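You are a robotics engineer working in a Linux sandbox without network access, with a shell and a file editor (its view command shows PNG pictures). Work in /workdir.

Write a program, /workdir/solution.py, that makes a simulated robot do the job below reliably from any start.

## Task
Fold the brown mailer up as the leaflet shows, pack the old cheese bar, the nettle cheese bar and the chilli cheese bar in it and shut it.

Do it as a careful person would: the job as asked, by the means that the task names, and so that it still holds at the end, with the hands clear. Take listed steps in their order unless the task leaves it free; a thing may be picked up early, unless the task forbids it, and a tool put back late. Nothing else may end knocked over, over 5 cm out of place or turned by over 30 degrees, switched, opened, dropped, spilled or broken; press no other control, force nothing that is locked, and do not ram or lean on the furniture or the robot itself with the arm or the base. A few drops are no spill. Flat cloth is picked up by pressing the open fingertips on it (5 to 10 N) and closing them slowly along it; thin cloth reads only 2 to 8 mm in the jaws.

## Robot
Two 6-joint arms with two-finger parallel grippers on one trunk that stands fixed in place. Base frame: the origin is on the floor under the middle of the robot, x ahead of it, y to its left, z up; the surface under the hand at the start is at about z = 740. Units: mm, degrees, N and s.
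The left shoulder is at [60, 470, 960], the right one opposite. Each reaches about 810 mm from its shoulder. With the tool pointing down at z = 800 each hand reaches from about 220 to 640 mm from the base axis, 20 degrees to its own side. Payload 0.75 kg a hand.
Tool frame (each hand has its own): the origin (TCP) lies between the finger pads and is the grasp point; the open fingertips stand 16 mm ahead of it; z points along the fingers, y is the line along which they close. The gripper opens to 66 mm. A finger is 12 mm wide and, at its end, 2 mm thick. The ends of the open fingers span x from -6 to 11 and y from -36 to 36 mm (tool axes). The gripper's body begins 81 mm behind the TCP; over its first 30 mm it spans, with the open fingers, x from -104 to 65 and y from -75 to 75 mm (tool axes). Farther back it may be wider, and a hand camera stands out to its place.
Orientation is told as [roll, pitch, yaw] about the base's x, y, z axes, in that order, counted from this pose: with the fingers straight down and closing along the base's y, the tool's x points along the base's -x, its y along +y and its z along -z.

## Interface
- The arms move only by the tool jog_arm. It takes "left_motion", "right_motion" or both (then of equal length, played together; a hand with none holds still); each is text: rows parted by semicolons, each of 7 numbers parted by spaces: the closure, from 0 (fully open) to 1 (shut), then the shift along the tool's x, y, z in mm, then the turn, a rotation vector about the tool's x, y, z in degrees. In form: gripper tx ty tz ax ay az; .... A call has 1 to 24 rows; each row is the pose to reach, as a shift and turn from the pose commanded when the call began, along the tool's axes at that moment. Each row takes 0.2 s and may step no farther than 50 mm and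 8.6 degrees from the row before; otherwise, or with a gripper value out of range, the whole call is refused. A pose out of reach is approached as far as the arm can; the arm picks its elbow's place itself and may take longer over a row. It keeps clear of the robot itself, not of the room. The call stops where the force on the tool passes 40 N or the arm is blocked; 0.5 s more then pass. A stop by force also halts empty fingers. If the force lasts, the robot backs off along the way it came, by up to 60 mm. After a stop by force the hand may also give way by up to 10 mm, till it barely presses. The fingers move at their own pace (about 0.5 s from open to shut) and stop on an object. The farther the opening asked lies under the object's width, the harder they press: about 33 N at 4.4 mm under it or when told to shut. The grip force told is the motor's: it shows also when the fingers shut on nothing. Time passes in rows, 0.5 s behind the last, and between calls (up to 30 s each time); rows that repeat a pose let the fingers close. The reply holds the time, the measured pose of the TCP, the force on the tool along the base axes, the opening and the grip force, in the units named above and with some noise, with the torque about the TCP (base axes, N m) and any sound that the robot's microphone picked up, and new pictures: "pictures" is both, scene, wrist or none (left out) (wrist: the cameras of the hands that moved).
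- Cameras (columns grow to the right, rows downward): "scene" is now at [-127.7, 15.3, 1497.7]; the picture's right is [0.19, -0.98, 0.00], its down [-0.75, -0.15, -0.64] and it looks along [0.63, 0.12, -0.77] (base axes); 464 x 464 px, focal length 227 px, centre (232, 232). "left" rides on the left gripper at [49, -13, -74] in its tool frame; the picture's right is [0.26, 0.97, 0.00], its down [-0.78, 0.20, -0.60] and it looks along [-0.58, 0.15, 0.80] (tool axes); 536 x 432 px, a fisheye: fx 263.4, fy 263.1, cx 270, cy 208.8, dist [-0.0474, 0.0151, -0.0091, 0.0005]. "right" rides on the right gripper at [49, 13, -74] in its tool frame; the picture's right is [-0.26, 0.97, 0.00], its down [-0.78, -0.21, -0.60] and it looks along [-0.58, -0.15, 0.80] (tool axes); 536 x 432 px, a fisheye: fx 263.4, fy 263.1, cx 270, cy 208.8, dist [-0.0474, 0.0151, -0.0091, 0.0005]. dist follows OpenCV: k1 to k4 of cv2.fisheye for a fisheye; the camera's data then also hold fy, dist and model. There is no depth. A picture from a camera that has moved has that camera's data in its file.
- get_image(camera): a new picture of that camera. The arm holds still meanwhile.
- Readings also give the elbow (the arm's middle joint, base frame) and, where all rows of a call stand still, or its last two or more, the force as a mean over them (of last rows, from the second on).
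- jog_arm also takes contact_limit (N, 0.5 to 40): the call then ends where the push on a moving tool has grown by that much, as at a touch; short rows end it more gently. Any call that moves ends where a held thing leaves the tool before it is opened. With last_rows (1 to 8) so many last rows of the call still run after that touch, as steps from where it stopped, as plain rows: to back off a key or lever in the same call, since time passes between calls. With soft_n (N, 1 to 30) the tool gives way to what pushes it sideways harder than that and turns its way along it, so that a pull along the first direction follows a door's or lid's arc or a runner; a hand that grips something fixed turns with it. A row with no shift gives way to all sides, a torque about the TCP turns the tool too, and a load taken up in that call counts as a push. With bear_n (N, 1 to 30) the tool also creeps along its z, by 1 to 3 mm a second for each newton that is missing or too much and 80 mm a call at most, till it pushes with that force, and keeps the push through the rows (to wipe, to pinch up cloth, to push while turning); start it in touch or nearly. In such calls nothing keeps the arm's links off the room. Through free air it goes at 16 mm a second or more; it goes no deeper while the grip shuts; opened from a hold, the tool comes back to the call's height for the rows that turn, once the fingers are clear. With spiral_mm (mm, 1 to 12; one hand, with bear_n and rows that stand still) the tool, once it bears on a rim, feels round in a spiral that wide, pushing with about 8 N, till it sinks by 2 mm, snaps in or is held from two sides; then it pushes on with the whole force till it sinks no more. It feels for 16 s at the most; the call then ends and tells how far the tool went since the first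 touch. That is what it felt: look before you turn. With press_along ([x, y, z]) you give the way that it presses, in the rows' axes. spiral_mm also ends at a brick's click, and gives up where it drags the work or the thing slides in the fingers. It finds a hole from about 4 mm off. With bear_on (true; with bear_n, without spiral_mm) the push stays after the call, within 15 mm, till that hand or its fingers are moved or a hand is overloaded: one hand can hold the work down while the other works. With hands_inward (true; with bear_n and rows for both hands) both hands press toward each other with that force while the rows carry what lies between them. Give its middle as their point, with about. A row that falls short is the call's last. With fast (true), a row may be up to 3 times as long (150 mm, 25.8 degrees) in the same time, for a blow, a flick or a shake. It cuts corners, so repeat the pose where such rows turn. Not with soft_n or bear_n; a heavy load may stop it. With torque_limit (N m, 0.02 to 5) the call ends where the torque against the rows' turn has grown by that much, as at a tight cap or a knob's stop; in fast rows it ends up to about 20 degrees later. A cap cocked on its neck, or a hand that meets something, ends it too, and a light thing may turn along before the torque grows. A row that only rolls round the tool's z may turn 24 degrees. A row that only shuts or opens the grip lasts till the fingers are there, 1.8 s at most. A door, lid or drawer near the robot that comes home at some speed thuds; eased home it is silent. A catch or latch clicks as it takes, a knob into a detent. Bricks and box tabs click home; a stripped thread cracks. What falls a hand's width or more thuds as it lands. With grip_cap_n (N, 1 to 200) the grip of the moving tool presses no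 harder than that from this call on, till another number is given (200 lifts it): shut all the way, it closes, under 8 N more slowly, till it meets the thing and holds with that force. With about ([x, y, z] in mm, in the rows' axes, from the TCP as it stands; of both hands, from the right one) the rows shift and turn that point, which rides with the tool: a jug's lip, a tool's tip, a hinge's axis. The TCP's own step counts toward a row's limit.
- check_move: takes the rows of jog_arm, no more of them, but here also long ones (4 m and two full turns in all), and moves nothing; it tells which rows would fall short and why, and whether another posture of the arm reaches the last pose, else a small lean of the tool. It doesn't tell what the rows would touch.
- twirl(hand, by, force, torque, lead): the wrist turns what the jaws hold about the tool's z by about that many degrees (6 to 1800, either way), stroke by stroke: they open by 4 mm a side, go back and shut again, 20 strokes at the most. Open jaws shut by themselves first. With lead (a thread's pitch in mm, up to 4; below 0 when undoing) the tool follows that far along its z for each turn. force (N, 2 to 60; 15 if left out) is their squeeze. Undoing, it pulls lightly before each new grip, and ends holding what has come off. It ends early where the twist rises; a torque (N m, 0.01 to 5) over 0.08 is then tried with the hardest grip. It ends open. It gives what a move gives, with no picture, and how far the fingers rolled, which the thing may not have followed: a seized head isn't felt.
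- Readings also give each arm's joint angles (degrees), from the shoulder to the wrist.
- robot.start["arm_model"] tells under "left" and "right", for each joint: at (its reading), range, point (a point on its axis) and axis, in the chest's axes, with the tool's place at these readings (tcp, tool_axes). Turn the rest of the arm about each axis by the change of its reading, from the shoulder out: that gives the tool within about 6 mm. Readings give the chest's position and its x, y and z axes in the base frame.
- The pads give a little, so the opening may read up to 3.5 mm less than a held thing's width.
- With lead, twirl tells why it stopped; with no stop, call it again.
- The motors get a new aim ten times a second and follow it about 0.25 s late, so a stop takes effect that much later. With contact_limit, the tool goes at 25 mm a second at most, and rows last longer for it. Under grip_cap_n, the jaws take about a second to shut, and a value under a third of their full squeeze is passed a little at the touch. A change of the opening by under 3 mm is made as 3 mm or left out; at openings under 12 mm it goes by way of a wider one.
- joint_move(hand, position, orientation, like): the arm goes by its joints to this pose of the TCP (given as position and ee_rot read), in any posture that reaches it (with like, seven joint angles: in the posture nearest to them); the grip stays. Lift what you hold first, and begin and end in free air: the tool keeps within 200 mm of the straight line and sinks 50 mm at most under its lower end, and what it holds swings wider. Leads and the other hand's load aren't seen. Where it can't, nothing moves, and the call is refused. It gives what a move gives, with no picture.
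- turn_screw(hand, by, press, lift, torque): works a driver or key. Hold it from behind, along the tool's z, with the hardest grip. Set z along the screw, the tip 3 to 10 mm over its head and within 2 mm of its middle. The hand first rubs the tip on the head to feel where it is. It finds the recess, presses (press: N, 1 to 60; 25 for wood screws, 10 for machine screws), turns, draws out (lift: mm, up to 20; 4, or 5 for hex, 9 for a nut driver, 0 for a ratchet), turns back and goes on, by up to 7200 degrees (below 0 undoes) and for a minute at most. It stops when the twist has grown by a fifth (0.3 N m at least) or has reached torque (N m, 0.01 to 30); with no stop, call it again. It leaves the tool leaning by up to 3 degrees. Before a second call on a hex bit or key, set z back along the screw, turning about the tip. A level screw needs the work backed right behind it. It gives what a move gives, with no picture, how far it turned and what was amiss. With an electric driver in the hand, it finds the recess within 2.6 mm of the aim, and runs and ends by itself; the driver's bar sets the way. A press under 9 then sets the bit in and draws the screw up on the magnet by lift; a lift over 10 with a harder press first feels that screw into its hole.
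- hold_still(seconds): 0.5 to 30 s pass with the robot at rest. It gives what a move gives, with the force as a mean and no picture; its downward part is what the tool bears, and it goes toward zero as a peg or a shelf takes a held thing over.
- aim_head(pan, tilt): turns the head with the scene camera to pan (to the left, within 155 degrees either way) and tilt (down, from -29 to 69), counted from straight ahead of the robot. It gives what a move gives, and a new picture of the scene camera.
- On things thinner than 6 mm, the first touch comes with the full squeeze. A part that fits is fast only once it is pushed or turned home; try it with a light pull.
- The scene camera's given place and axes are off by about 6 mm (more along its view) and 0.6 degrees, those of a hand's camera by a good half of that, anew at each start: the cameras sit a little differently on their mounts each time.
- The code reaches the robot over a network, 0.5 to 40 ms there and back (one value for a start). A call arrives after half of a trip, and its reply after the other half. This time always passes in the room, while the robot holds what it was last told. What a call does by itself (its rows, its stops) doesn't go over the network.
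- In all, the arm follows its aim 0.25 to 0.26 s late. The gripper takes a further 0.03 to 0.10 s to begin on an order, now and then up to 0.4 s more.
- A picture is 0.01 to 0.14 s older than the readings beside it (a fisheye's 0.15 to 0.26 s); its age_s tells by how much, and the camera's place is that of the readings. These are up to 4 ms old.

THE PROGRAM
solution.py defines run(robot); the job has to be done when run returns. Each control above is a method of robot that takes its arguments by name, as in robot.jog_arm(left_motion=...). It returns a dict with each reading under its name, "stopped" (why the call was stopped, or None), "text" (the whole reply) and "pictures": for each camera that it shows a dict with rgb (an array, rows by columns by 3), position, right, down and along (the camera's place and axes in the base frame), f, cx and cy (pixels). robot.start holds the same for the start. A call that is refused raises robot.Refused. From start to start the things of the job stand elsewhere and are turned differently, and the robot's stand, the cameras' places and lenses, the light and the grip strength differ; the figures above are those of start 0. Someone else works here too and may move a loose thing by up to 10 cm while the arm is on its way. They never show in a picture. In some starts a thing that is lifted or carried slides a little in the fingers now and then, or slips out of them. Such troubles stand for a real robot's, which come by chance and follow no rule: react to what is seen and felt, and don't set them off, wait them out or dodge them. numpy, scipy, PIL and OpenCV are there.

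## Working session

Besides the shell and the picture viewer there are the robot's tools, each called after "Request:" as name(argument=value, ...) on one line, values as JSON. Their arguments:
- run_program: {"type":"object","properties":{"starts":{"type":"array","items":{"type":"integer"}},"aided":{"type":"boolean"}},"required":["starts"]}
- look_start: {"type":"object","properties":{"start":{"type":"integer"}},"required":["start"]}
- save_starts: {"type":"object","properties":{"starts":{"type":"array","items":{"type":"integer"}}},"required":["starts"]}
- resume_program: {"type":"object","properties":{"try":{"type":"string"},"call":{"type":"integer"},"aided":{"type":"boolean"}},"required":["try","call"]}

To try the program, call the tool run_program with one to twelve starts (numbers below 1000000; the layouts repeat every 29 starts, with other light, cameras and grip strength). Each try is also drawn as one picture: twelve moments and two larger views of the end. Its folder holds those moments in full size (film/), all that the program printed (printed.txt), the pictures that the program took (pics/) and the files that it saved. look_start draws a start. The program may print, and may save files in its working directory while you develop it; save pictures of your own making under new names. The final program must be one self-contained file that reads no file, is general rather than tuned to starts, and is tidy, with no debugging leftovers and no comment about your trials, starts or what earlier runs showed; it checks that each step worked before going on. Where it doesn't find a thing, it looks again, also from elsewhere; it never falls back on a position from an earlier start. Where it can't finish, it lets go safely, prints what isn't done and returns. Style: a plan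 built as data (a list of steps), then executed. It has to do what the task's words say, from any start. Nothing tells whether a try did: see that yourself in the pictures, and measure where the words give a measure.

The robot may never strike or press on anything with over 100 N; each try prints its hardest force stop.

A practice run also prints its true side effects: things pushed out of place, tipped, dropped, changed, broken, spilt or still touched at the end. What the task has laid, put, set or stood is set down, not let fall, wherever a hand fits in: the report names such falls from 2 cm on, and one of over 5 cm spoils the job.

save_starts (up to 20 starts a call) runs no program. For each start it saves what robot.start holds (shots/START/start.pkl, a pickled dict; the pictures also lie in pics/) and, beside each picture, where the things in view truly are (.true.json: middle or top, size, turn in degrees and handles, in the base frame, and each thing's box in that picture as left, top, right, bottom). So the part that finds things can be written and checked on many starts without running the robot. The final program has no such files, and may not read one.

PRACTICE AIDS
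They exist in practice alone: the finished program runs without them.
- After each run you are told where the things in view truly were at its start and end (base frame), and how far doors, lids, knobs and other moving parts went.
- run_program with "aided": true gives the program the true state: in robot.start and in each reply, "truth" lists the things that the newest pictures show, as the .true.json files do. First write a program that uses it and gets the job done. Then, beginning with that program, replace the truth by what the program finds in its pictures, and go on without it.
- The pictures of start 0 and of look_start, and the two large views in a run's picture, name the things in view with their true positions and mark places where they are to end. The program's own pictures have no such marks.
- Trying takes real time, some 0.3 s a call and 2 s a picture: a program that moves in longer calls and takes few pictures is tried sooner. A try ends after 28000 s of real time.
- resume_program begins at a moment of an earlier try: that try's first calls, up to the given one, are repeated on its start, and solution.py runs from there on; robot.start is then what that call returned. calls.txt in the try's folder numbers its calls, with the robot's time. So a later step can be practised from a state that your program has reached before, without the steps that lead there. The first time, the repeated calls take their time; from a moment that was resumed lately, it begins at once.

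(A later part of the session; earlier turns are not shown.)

```bash
cd /workdir && cat src/e_fold.py src/g_close.py
```

```text
# ---------------------------------------------------------------- folding

BENCH = vec(380, 10, 0)     # where the box is made up


def ready(rig, hand, turn, then=(), x=-30):
    """Turn a hand the way it is needed, out on its own side where there is room for that."""
    rig.jump(hand, Way(at=(x, 270 if hand is rig.near else -270, 120), turn=turn, finger=0), then)


def hold_floor(rig, near=(), x=-8, y=-42, turn=leaning(-110, 19, 180), gap=0, force=24):
    """Press the floor panel on the table with the far hand, while the near one goes through some way points."""
    spot = vec(x, y, CARD)
    ready(rig, rig.far, rot(0, 0, -25) @ turn)
    rig.move(near, [Way(at=spot + (-12, -30, 90), turn=turn, gap=gap, speed=150), Way(at=spot + (0, 0, 9), speed=120), Way(at=spot, speed=25)])
    rig.press(rig.far, force)
    say(rig, 'hold', rig.far)


def let_floor_go():
    return [Way(push=(0, 0, 0)), Way(by=(0, -4, 15)), Way(by=(-12, -26, 75), speed=150),
            Way(at=(-30, -270, 120), turn=leaning(-110, 16, 155), speed=150)]


def pinch_up(rig, flap, crease, toward, yaw, length, angle, grip=13, back=0):
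    """Bend a flat flap up a little: one finger presses by its crease, the other takes its edge along."""
    if rig.angles[flap] > 9:
        return
    spot = vec(*crease, CARD) - 3.5 * vec(cos(toward), sin(toward), 0)
    finger = -1 if cos(yaw + 90 - toward) > 0 else 1
    level, tipped = (leaning(toward, lean) @ DOWN @ leaning(180, back, yaw) for lean in (2, -angle))
    ready(rig, rig.near, level, [Way(at=spot, turn=tipped, finger=finger)])
    rig.move([Way(at=spot + (0, 0, 75), finger=finger, gap=OPEN, speed=150)])
    for _ in range(3):
        rig.move([Way(at=spot + (0, 0, 25), turn=level, speed=120), Way(at=spot + (0, 0, 6)), Way(at=spot, speed=20)])
        rig.press(rig.near, 11 + grip)
        rig.move([Way(gap=length + 1, grip=length - 9), Way()], grip_cap_n=grip)
        say(rig, 'pinch')
        rig.move([Way(turn=tipped, time=angle / 9)])
        held = rig.opening(rig.near) > length - 7
        if held:
            rig.wait(4)
        say(rig, 'lifted')
        rig.move([Way(gap=OPEN, push=(0, 0, -6), time=0.4), Way(push=(0, 0, 0), time=0.4), Way(by=(0, 0, 25))], grip_cap_n=200)
        if held:
            break
    rig.expect({flap: angle / 2})
    rig.move([Way(by=(0, 40, 70), speed=150)])
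    look(rig)
    if rig.angles[flap] < 8:
        raise Trouble('a flap would not come up')


def ear_grip(wall, ear, slant):
    """Tool axes with the pads flat on the left back ear and the fingers slanting toward its lower edge."""
    turn = folded({'back': wall, ('back ear', 1): ear})['back ear', 1][0]
    return turn @ aimed(vec(-sin(slant), -cos(slant), 0), vec(-cos(slant), sin(slant), 0))


def on_ear(wall, ear, z=CARD / 2):
    return on(('back ear', 1), {'back': wall, ('back ear', 1): ear}, 87, 126, z)


def slide_route(start, goal):
    """The places that the blank passes through; it is drawn away from the leaflet before it is turned."""
    corner = vec(min(start[0], goal[0]), *start[1:])
    steps = 2 + int(abs(goal[2] - start[2]) / 12)
    return [start] + [corner] * bool(start[0] - corner[0] > 15) + list(np.linspace(corner, goal, steps)[1:])


def slide(rig, goal):
    """Drag the flat blank over the table with a fingertip on each back ear."""
    route, ways = slide_route(rig.scene.place, goal), {}
    rig.use((0, 0, 0), 1)
    for side, hand in rig.hands.items():
        spots = [placed(vec(85, side * 120, CARD), place) - rig.origin for place in route]
        ways[side] = [Way(at=spots[0] + (0, 0, 8), gap=0, time=0.8), Way(at=spots[0], time=0.4), Way(push=(0, 0, -13), time=0.4)]
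        for here, there, shift in zip(route, route[1:], np.diff(spots, axis=0)):
            ways[side] += [Way(push=8 * shift / max(np.linalg.norm(shift), 10) + (0, 0, -13), time=0.4),
                           Way(by=shift, speed=500, time=0.6 + np.abs((there - here) * (1, 1, 2)).max() / 40)]
        ways[side] += [Way(time=0.4), Way(push=(0, 0, 0), time=0.6), Way(by=(0, side * 30, 70), gap=OPEN, time=0.6)]
        rig.jump(hand, Way(at=spots[0] + (0, side * 20, 70), turn=leaning(side * 115, 25, side * 30), finger=0), ways[side])
    rig.move(ways[1], ways[-1])
    rig.scene.place = goal
    say(rig, 'slid')


def raise_back(rig):
    """Grip the back ear and swing the back wall up with it; once the lid is off the table, move the blank farther out."""
    def roll(wall, ear, press, **more):
        return Way(at=on_ear(wall, ear), turn=ear_grip(wall, ear, slant), finger=0, push=(0, 0, -press), **more)

    slant, goal, holding = 40, BENCH * (1, rig.side, 1), leaning(-90, 30, 90)
    clamp = [Way(gap=CARD, grip=0, time=1.2), Way()]
    over = [roll(100, -5, 0), roll(120, -7, 2), roll(135, -13, 5), roll(149, -22, 10)]
    if rig.angles['back'] < 25:
        pinch_up(rig, ('back ear', 1), (87, EAR_Y), 90, 0, 55, 34, grip=8)
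        up = [roll(25, 36, 0), roll(50, 12, 2), roll(72, -12, 3), roll(76, -5, 2)]
        grip = [Way(at=(96, 168, 12)), Way(at=(96, 162, 4), speed=40), Way(at=(94, 114, 4), speed=50),
                Way(at=on_ear(0, 48, -0.5), turn=ear_grip(0, 48, slant))]
        start = Way(at=(96, 175, 60), turn=ear_grip(0, 40, 0), finger=1)
    else:
        up = [roll(76, -5, 2)]
        grip = [Way(gap=46, time=0.6), Way(), roll(rig.angles['back'], rig.angles['back ear', 1], 0)]
        start = Way(at=grip[-1].at - 60 * grip[-1].turn[:, 2], turn=grip[-1].turn, finger=0)
    rig.jump(rig.near, start, grip + up + [roll(149, -22, 0, place=goal)])
    hold_floor(rig, grip[:2], -20, 0, holding, 36, 18)
    rig.expect({'back': 84, ('back ear', 1): 5})
    rig.move(grip[2:] + clamp)
    say(rig, 'clamped')
    if not 0.5 < rig.opening(rig.near) < 8:
        raise Trouble('the fingers missed the ear')
    rig.move(up)
    say(rig, 'up')
    shift = rig.axes.T @ vec(*goal[:2] - rig.origin[:2], 0)
    rig.move([Way(time=0.6), roll(76, -5, 2, place=goal, time=2.4), Way(time=0.6)],
             [Way(push=9 * shift / max(np.linalg.norm(shift), 15) + (0, 0, -11), time=0.6),
              Way(at=(-20, 0, CARD), turn=holding, place=goal, time=2.4), Way(push=(0, 0, -10), time=0.6)])
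    rig.scene.place = goal
    rig.use(goal, rig.side)
    say(rig, 'moved')
    rig.move(far=let_floor_go())
    rig.move(over)
    rig.wait(9)
    say(rig, 'dwell')
    rig.move([roll(130, -10, 0), roll(110, 0, 0), roll(93, 5, 0)])
    rig.move([Way(gap=30, time=1.0), Way(by=-60 * ear_grip(90, 0, slant)[:, 2]), Way(by=(0, 40, 50))])
    say(rig, 'off')


def raise_front(rig):
    """Hook a finger under the front wall and sweep it up, well past upright since it springs back."""
    def hook(wall, force=0, off=0):
        turn = rot(-min(25, wall / 3), 0, 0) @ leaning(180, 12, 90)
        edge = on('front', {'front': wall}, -119, 35, -off) + 10 * turn[:, 2]
        face = on('front', {'front': wall}, -WALL_X - 49, 35, -off)
        return Way(at=edge if wall < 75 else face, turn=turn, finger=1, gap=np.interp(wall, (75, 120), (OPEN, 45)),
                   push=force * vec(sin(wall), 0, cos(wall)) + (np.interp(wall, (12, 20, 45, 70), (0, 5, 5, 0)), 0, 0), speed=40)

    pinch_up(rig, 'front', (-WALL_X, 35), 180, 90, 60, 27)
    angle = rig.angles['front']
    start = hook(angle)
    under = start.at if angle > 25 else vec(start.at[0], 35, 2.5)
    sweep = [hook(wall, wall / 24) for wall in (20, 30, 45, 60, 74, 90, 105, 120, 135, 146) if wall > angle + 3]
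    rig.jump(rig.near, Way(at=under + (-12, 0, 55), turn=start.turn, finger=1), sweep)
    hold_floor(rig, [Way(at=under + (-12, 0, 25)), Way(at=under + (-9, 0, 0), speed=40)], 28, -36, leaning(-149, 22, 180))
    rig.expect({'front': 85, ('front ear', 1): -11, ('front ear', -1): -11})
    rig.move([Way(at=under, speed=25)] + sweep)
    say(rig, 'over')
    rig.wait(9)
    rig.move([hook(wall, (wall - 85) / 12) for wall in (130, 115, 100, 85)] + [hook(85, 0, 10)])
    rig.move([Way(by=(-10, 20, 60)), Way(by=(0, 120, 30), speed=150)], let_floor_go())
    say(rig, 'off')


EAR_POKES = {'back': ((98, 114), (48, 51), (91, 120), (26, 26), (43, 43)),
             'front': ((86, 70), (33, 31), (76, 76), (28, 28), (39, 39))}


def fold_ear(rig, wall, over):
    """Push an ear round with the shut fingers."""
    def poke(angle, force=0):
        toward, lean, yaw, out, along = (np.interp(angle, (30, 150), pair) for pair in EAR_POKES[wall])
        angles = {**rig.angles, ear: angle}
        spot = on(ear, angles, (WALL_X + out) * (1 if wall == 'back' else -1), EAR_Y + along, -3)
        return Way(at=spot, turn=leaning(toward, lean, yaw), finger=0, gap=0, speed=60, push=force * folded(angles)[ear][0][:, 2])

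    ear = wall + ' ear', 1
    start = poke(min(rig.angles[ear], 70) - 24)
    sweep = [poke(angle, angle / 70) for angle in np.linspace(0, over, 9) if angle > min(rig.angles[ear], 70) - 10]
    ready(rig, rig.near, start.turn, sweep, x=start.at[0])
    rig.expect({ear: 86})
    rig.move([Way(at=start.at + (0, 40, 30), gap=0, speed=150), start] + sweep)
    say(rig, 'over')
    rig.wait(8)
    rig.move([poke(angle) for angle in (130, 110, 90, 72)] + [Way(by=(0, 80, 75), speed=120)])
    say(rig, 'off')


def fold_ears(rig):
    hold_floor(rig)
    for wall, over in (('back', 146), ('front', 142)):
        if rig.angles[wall + ' ear', 1] < 72:
            fold_ear(rig, wall, over)
    rig.move(far=let_floor_go())


def stand_walls(rig):
    """Push the front and back walls upright from outside, since folding the ears leaves them leaning."""
    front = [Way(at=(-92, 135, 75), finger=0, gap=0, speed=150), Way(at=(-92, 78, 47), speed=120), Way(at=(-70, 78, 47), speed=50),
             Way(time=0.6), Way(at=(-82, 78, 47), speed=20), Way(at=(-90, 140, 85), speed=150)]
    back = [Way(at=(-20, 190, 100), speed=150), Way(at=(115, 170, 90), turn=leaning(85, 50, 90), speed=150),
            Way(at=(115, 114, 80), speed=120), Way(at=(57, 114, 84), speed=50), Way(time=0.6), Way(at=(85, 114, 82), speed=25),
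            Way(at=(85, 190, 110), speed=150)]
    ready(rig, rig.near, leaning(85, 46, 90), front + back)
    hold_floor(rig)
    rig.expect({'front': 85, 'back': 85})
    rig.move(front)
    say(rig, 'front')
    rig.move(back)
    say(rig, 'back')
    rig.move(far=let_floor_go())


def side_angles(outer, top, inner):
    return {('outer', 1): outer, ('top', 1): top, ('inner', 1): inner}


def roll_side(rig):
    """Stand a side's outer wall up, and roll its inner wall over the ears and down."""
    x = -25

    def hook(angles, lean, yaw, overlap, force, gap=0):
        slope = max(sum(angles), 100 - lean)
        edge = on(('inner', 1), side_angles(*angles), np.interp(yaw, (0, 90), (x, -12)), 227.6, 0)
        return Way(at=edge - overlap * vec(0, cos(slope), sin(slope)) + (2 + yaw / 30) * vec(0, cos(lean), -sin(lean)),
                   turn=leaning(90, lean, yaw), finger=-1, gap=gap, push=(0, -force, 0), speed=50)

    def straddle(lean, y, z, press, clear=-0.5):
        skew, back = np.interp(lean, (0, 12, 22, 32, 50), (0, 15, 24, 24, 6)), np.interp(lean, (0, 12, 22, 32), (17, 21, 16, 0))
        turn = leaning(90, lean) @ rot(0, 0, -skew) @ rot(0, -back, 0)
        gap = (OUTER_Y + CARD / 2 + clear + 5 * abs(turn[1, 0]) - y) / turn[1, 1]
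        return Way(at=(x, y, z), turn=turn, finger=-1, gap=gap, push=(0, -1.5, -press), speed=40, time=0.6)

    pinch_up(rig, ('inner', 1), (-8, INNER_Y), 90, 180, 58.5, 30, back=5)
    start = hook((0, 0, 13), 40, 90, 5, 0)
    curl = [hook((5, 3, 20), 40, 90, 8, 3), hook((12, 11, 30), 40, 90, 12, 3), hook((28, 10, 27), 42, 90, 20, 2),
            hook((48, 9, 26), 46, 60, 26, 2), hook((68, 8, 24), 50, 20, 32, 2), hook((84, 7, 22), 52, 0, 40, 2, 30)]
    bend = [straddle(52, 91, 78, 3, 4), straddle(52, 86, 70, 6), straddle(52, 84, 59, 7), straddle(52, 83, 53, 7)]
    down = [straddle(40, 78, 42, 4), straddle(25, 74, 30, 3), straddle(10, 72, 20, 2), straddle(-3, 73, 19, 1)]
    rig.jump(rig.near, Way(at=start.at + (0, 40, 70), turn=start.turn, finger=0), curl + bend + down)
    hold_floor(rig, [Way(at=start.at + (0, 14, 20), gap=0), Way(at=(*start.at[:2] + (0, 10), 5), speed=40)])
    rig.expect(side_angles(90, 88, 92))
    rig.move([Way(at=(*start.at[:2], 5), speed=25)])
    rig.move(curl + bend)
    say(rig, 'bent'); say(rig, 'far', rig.far)
    rig.wait(3)
    rig.move(far=let_floor_go())
    rig.move(down)
    seat_tabs(rig)


def seat_tabs(rig):
    """With the fingers astride a rolled wall: squeeze its tabs over their slots, let them in and press them home."""
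    astride, ridge = leaning(90, -3) @ rot(0, -17, 0), vec(-24, 97, 63)
    for _ in range(3):
        rig.sounds.clear()
        rig.move([Way(at=(-25, 100.3, 21), turn=astride, finger=0, gap=9, grip=0, push=(0, 0, 0), time=1.4), Way()], grip_cap_n=200)
        foot(rig, 'shut')
        rig.move([Way(time=0.6), Way(at=(-23, 100.3, 12), push=(0, 0, -3), time=1.2), Way(time=0.6)], grip_cap_n=3)
        foot(rig, 'light')
        rig.move([Way(gap=30, push=(0, 0, 0), time=0.6), Way(time=0.4), Way(by=(-17, 0, 75))], grip_cap_n=200)
        foot(rig, 'open')
        rig.jump(rig.near, Way(at=ridge + (0, 10, 30), turn=leaning(90, 4, 90)))
        rig.move([Way(at=ridge + (0, 0, 12), gap=0, time=0.8), Way(at=ridge, speed=25)])
        rig.press(rig.near, 25)
        say(rig, 'ridge', keep=True)
        rig.move([Way(time=0.4), Way(push=(0, 0, 0), time=0.5), Way(by=(0, 0, 25))])
        foot(rig, 'pressed')
        if any('click' in sound for sound in rig.sounds):
            return rig.move([Way(by=(0, 120, 40), speed=150)])
        rig.jump(rig.near, Way(at=(-42, 100, 90), turn=astride))
        rig.move([Way(gap=30, time=0.6), Way(at=(-25, 100.3, 21))])
    raise Trouble('the tabs did not click into their slots')


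# ---------------------------------------------------------------- the lid

def hold_side(rig):
    """Grip the far side wall with the far hand."""
    turn = leaning(180, 15, 180)
    spot = vec(-37, -100, 42)
    ways = [Way(at=spot + (-8, 0, 30), gap=34, time=0.6), Way(at=spot), Way(gap=9, grip=0, time=1.0), Way(push=(0, 0, -8))]
    rig.jump(rig.far, Way(at=spot + (-20, -20, 50), turn=turn, finger=0), ways)
    rig.move(far=ways)


def let_side_go(rig):
    rig.move(far=[Way(gap=34, push=(0, 0, 0), time=0.6), Way(time=0.4), Way(by=(-12, 0, 40)), Way(by=(-5, -150, 40), speed=150)])


def crease(rig, flap, spot, axes, angle, dwell):
    """Grip a flap of the lid by its faces and roll it round its crease, which leaves the lid upright."""
    def roll(bend, out=0):
        angles = {**rig.angles, flap: bend}
        angles['lid'] = angles.get('lid', 0) + bend / 30
        turn = folded(angles)[flap][0] @ axes
        return Way(at=on(flap, angles, *spot) - out * turn[:, 2], turn=turn, finger=0)

    start, rest = rig.angles.get(flap, 0), 0.58 * angle - 4
    bend = [roll(step) for step in np.linspace(start, angle, 6)]
    rig.jump(rig.near, roll(start, 60), bend)
    rig.expect({flap: rest})
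    rig.move([Way(gap=46, time=0.6), bend[0], Way(gap=CARD, grip=0, time=1.0), Way()])
    say(rig, 'clamp')
    rig.move(bend[1:] + [Way(time=dwell)])
    say(rig, 'bent')
    rig.move([roll((angle + rest) / 2), roll(rest), Way(gap=36, time=0.6), roll(rest, 55)])
    say(rig, 'off')


def bend_flaps(rig):
    """Bend the near wing in, and the tuck too if it is still straight, while the far hand holds the box."""
    hold_side(rig)
    if rig.angles['tuck'] < 45:
        crease(rig, 'tuck', (TUCK_X + 20, 66), aimed(vec(-cos(65), -sin(65), 0), vec(sin(65), -cos(65), 0)), 112, 3)
    if rig.angles['wing', 1] < 30:
        crease(rig, ('wing', 1), (175, WING_Y + 22), aimed(vec(-cos(64), -sin(64), 0), vec(-1, 0, 0)), 82, 0.4)
    if rig.angles['wing', 1] < 85:
        squeeze_wing(rig, 152)
    let_side_go(rig)


def squeeze_wing(rig, over):
    """Take the wing on round its crease with the front finger, the other one backing the lid."""
    turn = leaning(90, 62, -90)

    def poke(wing, force=0):
        angles = {**rig.angles, ('wing', 1): wing}
        at = on(('wing', 1), angles, 172, WING_Y + 36, -1)
        axes, shift = folded(angles)['lid']
        gap = min((at - shift) @ axes[:, 2] + np.interp(wing, (90, 120), (14, 0)), OPEN) if wing > 60 else 50
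        return Way(at=at + (np.interp(wing, (50, 80, 110), (0, -5, 0)), 0, 0), turn=turn, finger=-1, gap=gap, push=(0, -force, 0), speed=50)

    start = poke(rig.angles['wing', 1] - 12)
    ways = [poke(wing, np.interp(wing, (50, 90, 150), (0, 3, 2))) for wing in np.linspace(55, over, 6)]
    rig.jump(rig.near, Way(at=start.at + (0, 50, 15), turn=turn, finger=-1), ways)
    rig.expect({('wing', 1): 92})
    rig.move([Way(gap=50, time=0.6), start] + ways)
    say(rig, 'over')
    rig.wait(8)
    rig.move([poke(wing) for wing in (130, 110, 90, 75)] + [Way(by=(0, 70, 30))])
    say(rig, 'off')


def close_lid(rig, over=150):
    """Bend the tuck in with the front finger while the other one takes the lid down, then press the lid home."""
    def wedge(lid, tuck, reach):
        angles = {**rig.angles, 'lid': lid, 'tuck': tuck}
        turn = rot(0, -0.2 * lid, 0) @ leaning(90, 25, 90)
        front = on('tuck', angles, TUCK_X + reach, 20, -0.5)
        axes, shift = folded(angles)['lid']
        gap = (front - shift) @ axes[:, 2] / (turn[:, 1] @ axes[:, 2]) + np.interp(tuck, (85, 115), (12, 0))
        return Way(at=front + (np.interp(tuck, (0, 90), (3, 0)), 0, 0), turn=turn, finger=1, gap=min(gap, OPEN), speed=45)

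    def press(lid, x, gap, force):
        return Way(at=on('lid', {**rig.angles, 'lid': lid}, x, 20, 0), turn=rot(0, -8, 0) @ leaning(90, 25, 90), finger=-1,
                   gap=gap, push=(0, 0, -force), speed=30)

    bend = [wedge(np.interp(tuck, (60, 110), (3, 0)), tuck, 36) for tuck in np.linspace(70, over, 5)]
    carry = [wedge(lid, 120, 32) for lid in (4, 25, 45, 60, 70)]
    home = [press(74, TUCK_X - 42, OPEN, 4), press(89, TUCK_X - 36, OPEN, 5), press(90, TUCK_X - 36, OPEN, 16)]
    rig.jump(rig.far, Way(at=(0, -250, 145), finger=0))
    rig.jump(rig.near, Way(at=bend[0].at + (0, 30, 45), turn=bend[0].turn, finger=1), bend + carry + home)
    rig.expect({'lid': 90, 'tuck': 90})
    rig.move([Way(gap=bend[0].gap, time=0.6)] + bend)
    rig.insist(6)
    say(rig, 'over')
    for way in carry:
        rig.move([way]); rig.insist(); say(rig, 'l')
    for way in home:
        rig.move([way]); say(rig, 'l')
    rig.wait(8)
    say(rig, 'pressed')
    rig.move([Way(push=(0, 0, 0), time=0.6), Way(by=(0, 0, 25), speed=25), Way(by=(0, 150, 60), speed=150)])
    say(rig, 'off')
```

```bash
cd /workdir && cat src/f_pack.py src/h_plan.py src/dev.py
```

```text
# ---------------------------------------------------------------- the bars

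BAR_GRIP = 5        # N; soft food keeps a dent from about 7 N on
GRIP_HEIGHT = 6     # of the fingertips over what the bar lies on
HOVER = 75
SLOTS = {'old': -58, 'nettle': 58, 'chilli': 0}
PACKING_TURNS = ((180, 16), (180, 22), (180, 28), (0, 28))      # yaws and leans of the hand that keep it off the open lid
ANY_TURNS = tuple(itertools.product((0, 180), (4, 16, 28, 34, 40, 46)))


@dataclass
class Grasp:
    hand: Hand
    place: np.ndarray       # the frame of the bar, with the wrist leaning toward its -x
    yaw: float
    lean: float

    def way(self, x=0, y=0, z=0, **more):
        """The way point at which the bar is held at a point of the frame in use."""
        at = vec(x + 7 * np.tan(np.radians(self.lean)), y, z + GRIP_HEIGHT)
        return Way(at=at, turn=leaning(180, self.lean, self.yaw), finger=0, **more)


def rate_grasp(rig, grasp, points):
    """How well a grasp suits the arm and keeps clear of the points; 0 if it cannot be made."""
    hand = grasp.hand
    rig.use(grasp.place, hand.side)
    aims = [rig.target(hand.aim, grasp.way(z=z, gap=OPEN)) for z in (HOVER, 35, 0)]
    stretch = max(rig.stretch(hand, aim) for aim in aims)
    q = rig.posture(hand, aims) if stretch < 594 else None
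    if q is None or abs(q[5]) < 14:
        return 0
    free = min(clearance(aim.tcp, aim.tool, OPEN, points) for aim in aims)
    return (free > 1) * (200 + 2 * min(free, 15) - 0.3 * grasp.lean - 0.3 * max(stretch - 540, 0) + min(room(q), 15) - 10 * (q[5] < 0))


def plan_grasp(rig, name, turns):
    """The best way to take a bar, or None."""
    best, points = (0, None), rig.scene.points(but=name)
    for hand, end, skew, turn in itertools.product(rig.hands.values(), (0, 180), (0, -10, 10, -20, 20), turns):
        grasp = Grasp(hand, rig.scene.bars[name] + (0, 0, end + skew), *turn)
        best = max(best, (rate_grasp(rig, grasp, points) - 1.5 * abs(skew), grasp), key=lambda rated: rated[0])
    return best[1]


def approach(rig, name, turns):
    """Hover over a bar and look at it, till it is seen to lie where the hand is about to take it."""
    for _ in range(4):
        grasp = plan_grasp(rig, name, turns)
        if grasp is None:
            raise Trouble(f'there is no way to take the {name} bar')
        hand, expected = grasp.hand, rig.scene.bars[name]
        park(rig, -hand.side)
        rig.use(grasp.place, hand.side)
        rig.jump(hand, grasp.way(z=HOVER), [grasp.way()])
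        open_hands(rig)
        picture, = snapshots(rig, hand)
        keep('bar', rig, picture, name, hand.name)
        match, place = find_bar(hand_view(hand, picture), name, expected, 240)
        print('   ', name, hand.name, grasp.yaw, grasp.lean, '%.2f' % match, place, bar_error(rig, name, place))
        if match < 0.5:
            raise Trouble(f'the {name} bar is not where it was')
        change = vec(*(place - expected)[:2], wrap(place[2] - expected[2], 180))
        rig.scene.bars[name], grasp.place = place, grasp.place + change
        if np.abs(change).max() < 20 and rate_grasp(rig, grasp, rig.scene.points(but=name)):
            return grasp
    raise Trouble(f'the {name} bar does not stay in place')


def take(rig, name, turns):
    """Grip a bar across its width and lift it."""
    grasp = approach(rig, name, turns)
    rig.use(grasp.place, grasp.hand.side)
    rig.move([grasp.way(z=28), grasp.way(speed=40)])
    rig.move([Way(gap=BAR[1], grip=0, time=0.6), Way(time=1.4)], grip_cap_n=BAR_GRIP)
    say(rig, 'grip')
    if abs(rig.opening(grasp.hand) - BAR[1]) > 5:
        raise Trouble(f'the fingers missed the {name} bar')
    grasp.hand.loaded = True
    del rig.scene.bars[name]
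    rig.move([Way(by=(0, 0, 15), speed=40), Way(by=(0, 0, 35))], carrying=True)
    return grasp


def set_down(rig, grasp, x, y, z, gap):
    rig.move([grasp.way(x, y, z + 12), grasp.way(x, y, z - 1, speed=20), Way(time=0.4)], carrying=True)
    say(rig, 'down')
    if abs(rig.opening(grasp.hand) - BAR[1]) > 5:
        raise Trouble('a bar has slipped from the fingers')
    grasp.hand.loaded = False
    rig.move([Way(gap=gap, time=0.6), Way(time=0.4), Way(by=(0, 0, 24), speed=50)], grip_cap_n=200)


def free_spot(rig, grasp, busy):
    """A place on the bare table for the held bar, away from the busy points and from other things."""
    side, things, best = grasp.hand.side, rig.scene.points(), (0, None)
    taken, table = cKDTree(np.concatenate([things, busy])[:, :2]), cKDTree(rig.scene.table[:, :2])
    for x, y, skew in itertools.product(range(280, 600, 20), range(200, 540, 20), (0, -30, 30)):
        place = vec(x, side * y, side * np.degrees(np.arctan2(y - SHOULDER[1][1], x)) + skew)
        points = placed(BAR_POINTS, place)[:, :2]
        if taken.query(points)[0].min() > 25 and table.query(points)[0].max() < 8:
            rating = min(rate_grasp(rig, way, things) for way in (replace(grasp, place=place), Grasp(grasp.hand, place, 180, 22)))
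            best = max(best, (rating - 0.1 * np.linalg.norm(place[:2] - grasp.place[:2]) - 0.1 * abs(x - 440), place), key=lambda rated: rated[0])
    return best[1]


def move_bar(rig, name, busy=np.zeros((0, 3))):
    """Lay a bar where it is out of the way and easy to take."""
    grasp = take(rig, name, ANY_TURNS)
    spot = free_spot(rig, grasp, busy)
    place = grasp.place if spot is None else spot
    rig.use(place, grasp.hand.side)
    rig.jump(grasp.hand, grasp.way(z=50), [grasp.way()])
    set_down(rig, grasp, 0, 0, 0, OPEN)
    rig.scene.bars[name] = place
    rig.move([Way(by=(0, 0, 45))])
    print('   moved', name, place)


def pack(rig, name):
    """Set a bar down on the floor of the box, and push it on if its slot is near a wall."""
    survey(rig)
    if name not in rig.scene.bars:
        raise Trouble(f'the {name} bar is not in sight')
    if plan_grasp(rig, name, PACKING_TURNS) is None:
        move_bar(rig, name)
    grasp = take(rig, name, PACKING_TURNS)
    rig.use(rig.scene.place, grasp.hand.side)
    slot = SLOTS[name] * rig.side
    y = np.clip(slot, -34, 34)
    rig.jump(grasp.hand, grasp.way(-6, 190, 80), [grasp.way(4, y, 80), grasp.way(4, y, CARD)])
    rig.move([grasp.way(4, y, 80, speed=120)], carrying=True)
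    set_down(rig, grasp, 4, y, CARD, BAR[1] + 8)
    x, _, z = grasp.way(4, y, CARD).at
    if slot != y:
        way = np.sign(slot)
        rig.move([Way(at=(x, y - way * 40, z + 24), gap=0, time=0.8), Way(by=(0, 0, -22)),
                  Way(at=(x, slot - way * (BAR[1] / 2 + 7), z + 2), speed=30), Way(time=0.4), Way(by=(0, -way * 6, 20))])
    rig.move([Way(at=(x - 15, 0, 100)), Way(at=(x - 25, 200, 120), speed=150)])
    say(rig, 'off')


def is_packed(rig, name):
    """Whether a bar is seen lying in the box."""
    scene = rig.scene
    slot = placed(vec(0, SLOTS[name], 0), scene.place)
    match, place = max((find_bar(view, name, slot, 60, CARD) for view in look(rig)), key=lambda rated: rated[0])
    print('   in box', name, '%.2f' % match, place, bar_error(rig, name, place))
    if match > 0.45:
        scene.packed.append(name)
    return match > 0.45


# ---------------------------------------------------------------- getting ready

# Where the hands come low over the table, from the bench: middle, length and width of each area.
LOW_PASSES = ((-10, 0, 100, 590), (-12, 0, 44, 816), (50, 302, 80, 24), (50, -302, 80, 24), (145, 235, 20, 20))


def find_things(rig):
    view = survey(rig)
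    rig.scene.place = find_mailer(view, {})
    if Fit([view], rig.scene.place, {}, 15, {}, (0, 0)).refine((4, 2.5, 2)).match < 0.6:
        rig.scene.place = find_mailer(head_view(rig, head_picture(rig, 1)), {})
    print('found', rig.scene.place, 'leaflet', rig.scene.leaflet.min(0, initial=999), rig.scene.leaflet.max(0, initial=-999))


def all_found(rig):
    return rig.scene.place is not None and len(rig.scene.bars) == len(BAR_COLOURS)


def get_bearings(rig):
    find_things(rig)
    if not all_found(rig):
        raise Trouble('not all things are in sight')
    learn_arms(rig)


def first_place(rig):
    """Where the flat blank has to lie for the near hand to reach its back ear."""
    return vec(np.clip(rig.scene.leaflet[:, 0].min(initial=700) - 315, 285, 300), 70 * rig.side, 8 * rig.side)


def workspace(rig):
    """Points that the blank or the fingers will pass over while the box is made up."""
    first, bench = first_place(rig), BENCH * (1, rig.side, 1)
    route = slide_route(rig.scene.place, first)
    places = [place for here, there in zip(route, route[1:]) for place in np.linspace(here, there, 5)]
    parts = [Scene(place).mailer_points() for place in places]
    parts += [Scene(place, {'back': 90}).mailer_points() for place in np.linspace(first, bench, 4)]
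    for x, y, length, width in LOW_PASSES:
        parts.append(placed(lifted(spread(rectangle(length, width)) + (x, y * rig.side), 0), bench))
    return np.concatenate(parts)


def bars_in_the_way(rig):
    busy = cKDTree(workspace(rig)[:, :2])
    return [name for name, bar in rig.scene.bars.items() if busy.query(placed(BAR_POINTS, bar)[:, :2])[0].min() < 14]


def lay_out(rig):
    """Choose the hand that raises the back wall, clear the bars out of the way and slide the blank within its reach."""
    def effort(side):
        rig.use(rig.scene.place, side)
        return 150 * len(bars_in_the_way(rig)) + np.linalg.norm((first_place(rig) - rig.scene.place) * (1, 1, 2))

    survey(rig)
    look(rig)
    rig.lead = min((1, -1), key=effort)
    for _ in range(6):
        rig.use(rig.scene.place, rig.lead)
        names, busy = bars_in_the_way(rig), workspace(rig)
        if not names:
            return slide(rig, first_place(rig))
        move_bar(rig, max(names, key=lambda name: plan_grasp(rig, name, ANY_TURNS) is not None), busy)
        look(rig)
    raise Trouble('there is no room for the bars')


def laid_out(rig):
    rig.use(rig.scene.place, rig.lead)
    look(rig)
    return np.abs((rig.scene.place - first_place(rig)) * (1, 1, 2.5)).max() < 15


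# ---------------------------------------------------------------- the plan

@dataclass
class Step:
    name: str
    action: object
    check: object       # looks whether the action has done what it should
    side: int = 0       # of the near hand; 0 leaves it to the layout
    tries: int = 3


def creases(limits):
    """A check that some creases are bent within their limits."""
    def check(rig):
        look(rig)
        return all(low <= rig.angles[name] <= high for name, (low, high) in limits.items())
    return check


def build_plan():
    sides = {1: 'left', -1: 'right'}
    ears = {('front ear', 1): (72, 105), ('back ear', 1): (72, 105)}
    rolled = {('outer', 1): (84, 96), ('top', 1): (60, 110), ('inner', 1): (70, 120)}
    return [
        Step('find the things and learn where the hands are', get_bearings, lambda rig: rig.learnt),
        Step('lay the blank out', lay_out, laid_out, tries=4),
        Step('raise the back wall', raise_back, creases({'back': (79, 100)})),
        Step('raise the front wall', raise_front, creases({'front': (79, 100)})),
        *(Step(f'fold the {sides[side]} ears in', fold_ears, creases(ears), side) for side in (1, -1)),
        Step('stand the walls upright', stand_walls, creases({'front': (80, 95), 'back': (80, 95)}), -1),
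        *(Step(f'roll the {sides[side]} side wall in', roll_side, creases(rolled), side, 1) for side in (-1, 1)),
        *(Step(f'pack the {name} cheese bar', partial(pack, name=name), partial(is_packed, name=name), tries=4) for name in SLOTS),
        *(Step(f"bend the lid's {sides[side]} wing and its tuck", bend_flaps, creases({('wing', 1): (85, 102), 'tuck': (45, 100)}), side)
          for side in (1, -1)),
        Step('shut the lid', close_lid, creases({'lid': (85, 100)}), 1, 1),
    ]


def back_off(rig):
    """Let go of everything and take the hands away along their fingers, then up."""
    for side, hand in rig.hands.items():
        rig.use((0, 0, 0), side)
        hand.loaded = False
        opening = Way(gap=min(hand.aim.gap + 20, OPEN), push=(0, 0, 0), time=0.8)
        for ways in ([opening], [Way(by=-45 * rig.axes.T @ hand.aim.tool[:, 2], speed=50)], [Way(by=(0, 0, 45))]):
            try:
                rig.move(ways, grip_cap_n=200)
            except (Trouble, rig.robot.Refused):
                hand.settle(rig.reply)


def attempt(rig, step, work):
    """Run the action or the check of a step, and get clear if it runs into trouble."""
    rig.use((0, 0, 0) if rig.scene.place is None else rig.scene.place, step.side or rig.lead)
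    try:
        return work(rig)
    except (Trouble, rig.robot.Refused) as trouble:
        print(f'{step.name}: {trouble}')
        back_off(rig)


def carry_out(rig, step):
    for _ in range(step.tries):
        mark(rig, step)
        attempt(rig, step, step.action)
        if attempt(rig, step, step.check):
            return True
    return False


def run(robot):
    rig, plan = Rig(robot, Scene()), build_plan()
    while plan and carry_out(rig, plan[0]):
        plan.pop(0)
    for side in (1, -1):
        attempt(rig, Step('clear the hands', None, None), partial(park, side=side))
    print('not done: ' + '; '.join(step.name for step in plan) if plan else 'done')
# ---- development aids
import pickle, sys
np.set_printoptions(precision=1, suppress=True, linewidth=200)
TN={'front wall':'front','back wall':'back','lid':'lid','tuck':'tuck','tuck flap':'tuck','lid tuck':'tuck'}
for _s,_n in ((1,'left'),(-1,'right')):
    for _a,_b in (('front ear','front ear'),('back ear','back ear'),('lid wing','wing'),('outer wall','outer'),('wall top','top'),('inner wall','inner')): TN[_n+' '+_a]=(_b,_s)
def things(r):
    t=r.get('truth',[]); return t.get('things',[]) if isinstance(t,dict) else t
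def short(k): return k[0] if isinstance(k,str) else 'LR'[k[1]<0]+''.join(w[0] for w in k[0].split())
def truth_state(r):
    place=None; ang={}
    for t in things(r):
        if t['name']=='brown mailer': place=(t['centre'][0],t['centre'][1],t['yaw']+90,t['centre'][2],t['tilt'])
        elif 'now' in t: ang[TN.get(t['name'][13:],t['name'])]=t['now']
    return place,ang
def truth(r):
    p,a=truth_state(r)
    return ('M%d,%d y%d z%d t%d '%p if p else '')+' '.join(sorted('%s=%.0f'%(short(k),v) for k,v in a.items() if abs(v)>1.5))
SEEN={}
def say(rig,tag,hand=None,keep=False):
    hand=hand or rig.near; want=rig.axes.T@(hand.aim.tip-rig.origin); I=lambda v:','.join('%.0f'%x for x in v)
    p,a=truth_state(rig.reply); new=[]
    if p and np.abs(vec(*p)-SEEN.get('M',0)).max()>1.4: SEEN['M']=vec(*p); new.append('M%d,%d y%d z%d t%d'%p)
    for k,v in a.items():
        if abs(v-SEEN.get(k,0))>1.4: SEEN[k]=v; new.append('%s=%.0f'%(short(k),v))
    print('%.0f'%rig.reply['time_s'],tag,I(want),'e'+I(rig.tip(hand)-want),'F'+I(rig.axes.T@rig.reply[hand.name+'_wrist_force']),'op%.0f'%rig.opening(hand),*sorted(new),*rig.sounds); keep or rig.sounds.clear()
def onwall(rig):
    p,a=truth_state(rig.reply)
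    if not p: return
    A=side_angles(*[a.get((k,rig.side),0) for k in ('outer','top','inner')]); R,t=folded(A)['inner',1]; q=R.T@(rig.tip(rig.near)-t)
    print('      (%.0f,%.0f,%.0f) L%.0f off%.0f'%(*A.values(),q[1]-INNER_Y,q[2]))
def load_cal(rig,start):
    for h in rig.hands.values():
        h.errors=np.array(CAL[start][h.name][:17]); h.settle(rig.reply)
def resync(rig,up=0):
    for h in rig.hands.values():
        rig.jump(h,Way(by=(0,0,up)))
CAL={0: {'left': [4.4, 2.643, 2.583, -0.138, 0.531, 0.221, -0.452, -0.331, 0.334, 1.763, 0.679, -0.225, -0.948, 0.254, 0.249, 0.119, 0.012, -0.875, 0.319, 6.774, -0.062, -0.026, -0.319], 'right': [-0.889, 0.668, 3.574, -0.301, 0.269, 0.252, 0.514, 0.008, 0.061, -1.721, -1.622, 1.266, -0.775, 0.254, -0.487, 0.071, 0.003, 3.469, 2.195, -1.043, 0.025, -0.082, 0.269]}, 19: {'left': [-1.367, -0.338, 2.196, -0.058, 0.414, 0.055, -0.112, 0.173, -0.43, 0.436, -0.444, 5.434, -0.72, 0.261, -0.512, 0.133, 0.18, 0.148, -1.1, -1.126, 0.008, 0.157, -0.114], 'right': [8.313, -1.715, 2.891, -0.13, 1.053, -0.004, -0.009, -0.804, -0.114, 0.097, 2.141, -0.525, -0.991, 0.021, 0.122, -0.025, -0.344, -1.521, 2.411, -4.498, -0.034, -0.108, 0.086]}}
for _s in CAL.values():
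    for _v in _s.values(): _v[2]-=3
np.set_printoptions(suppress=True)
def begin(robot,start,side=1,place=None,angles=None):
    rig=Rig(robot,Scene()); load_cal(rig,start)
    if place is None:
        place=truth_state(robot.start)[0][:3]
    rig.use(place,side); rig.scene.place=vec(*place); rig.scene.angles=dict(angles or {})
    if robot.start.get('fake'): FAKE.place=place; FAKE.angles=angles or {}
    return rig
def locate(rig,side,place,**ang):
    if rig.robot.start.get('fake'): FAKE.place=place; FAKE.angles.update(ang); a=FAKE.angles
    else: p,a=truth_state(rig.reply); place=p[:3] if p else place; a={**ang,**a}
    rig.use(place,side); rig.scene.place=vec(*place); rig.scene.angles.update(a); return a

def foot(rig,tag=''):
    p,a=truth_state(rig.reply)
    if not p: return
    v=[a.get((k,rig.side),0) for k in ('outer','top','inner')]; q=on(('inner',1),side_angles(*v),0,229)
    print('  ',tag,'(%.1f,%.1f,%.1f) foot %.1f,%.1f op%.1f ff%.0f'%(*v,q[1],q[2],rig.opening(rig.near),rig.reply[rig.near.name+'_finger_force']),'F',np.round(rig.reply[rig.near.name+'_wrist_force']))

KEPT=[]
def keep(tag,rig,*data):
    if rig.robot.start.get('fake'): return
    sc=rig.scene; r=dict(truth=list(MERGED.values()),time_s=rig.reply['time_s']) if tag in('look','bar') else rig.reply; MERGED.clear()
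    KEPT.append(dict(tag=tag,data=data,truth=things(r),place=sc.place,angles=dict(sc.angles),before=dict(sc.before),packed=list(sc.packed),leaflet=sc.leaflet,bars=dict(sc.bars),time=r['time_s'],head=rig.head,
        cal={h.name:(h.errors,h.mount) for h in rig.hands.values()})); rig.last_truth=r
    pickle.dump(KEPT[-1],open('keep%02d_%s.pkl'%(len(KEPT),tag),'wb'))
OVERRIDE=True
def compare(rig,fit):
    p,a=truth_state(getattr(rig,'last_truth',{})); A=fit.angles; d=''
    if p:
        off=SEEN.setdefault('off',fit.place-p[:3]); d=' d%.1f,%.1f,%.1f'%tuple(fit.place-p[:3]-off)
    print('%.0f LOOK %.0f,%.0f,%.0f%s m%.2f/%d'%(rig.reply['time_s'],*fit.place,d,fit.match,fit.seen),' '.join('%s=%.0f'%(short(k),A[k])+('(%.0f)'%a[k] if k in a and abs(A[k]-a[k])>2.5 else '' if k in a else '?') for k in A if k in rig.scene.before or k in a and abs(A[k]-a[k])>3.5))
    if p and OVERRIDE:
        if np.abs(fit.place-p[:3]-off).max()>4: fit.values[:3]=p[:3]+off; print('   OVERRIDE place')
        for k,v in a.items():
            if k in A and abs(A[k]-v)>6: fit.values[3+NAMES.index(k)]=v
        for k in rig.scene.before:
            if k not in a and abs(A[k]-rig.scene.angles[k])>12: fit.values[3+NAMES.index(k)]=rig.scene.angles[k]
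        fit.match=1; fit.seen=999
    return fit
def bar_error(rig,name,place):
    for t in things(getattr(rig,'last_truth',{})):
        if t['name']==name+' cheese bar' and place is not None: return vec(*place[:2]-t['centre'][:2]-SEEN.get('off',np.zeros(3))[:2],wrap(place[2]-t['yaw'],180))
def mark(rig,step):
    print('== %.0f'%rig.reply['time_s'],step.name,'lead',rig.lead)
    if rig.robot.start.get('fake'): return
    SEEN['n']=SEEN.get('n',0)+1
    pickle.dump(dict(step=step.name,time=rig.reply['time_s'],scene=vars(rig.scene),head=rig.head,lead=rig.lead,off=SEEN.get('off'),hands={s:(h.errors,h.mount,h.q,h.command,h.slack,vars(h.aim)) for s,h in rig.hands.items()}),open('state%02d.pkl'%SEEN['n'],'wb'))
import builtins
def print(*a,**k):
    if globals().get('DRY') or not globals().get('LOGGING',True): return builtins.print(*a,**k)
    with open('log.txt','a') as f: builtins.print(*a,file=f)
    t=' '.join(map(str,a))
    if t.startswith(('done','not done')): builtins.print(t[:150])
MERGED={}
def seen(r):
    MERGED.update({t['name']:t for t in things(r)}); return r
```

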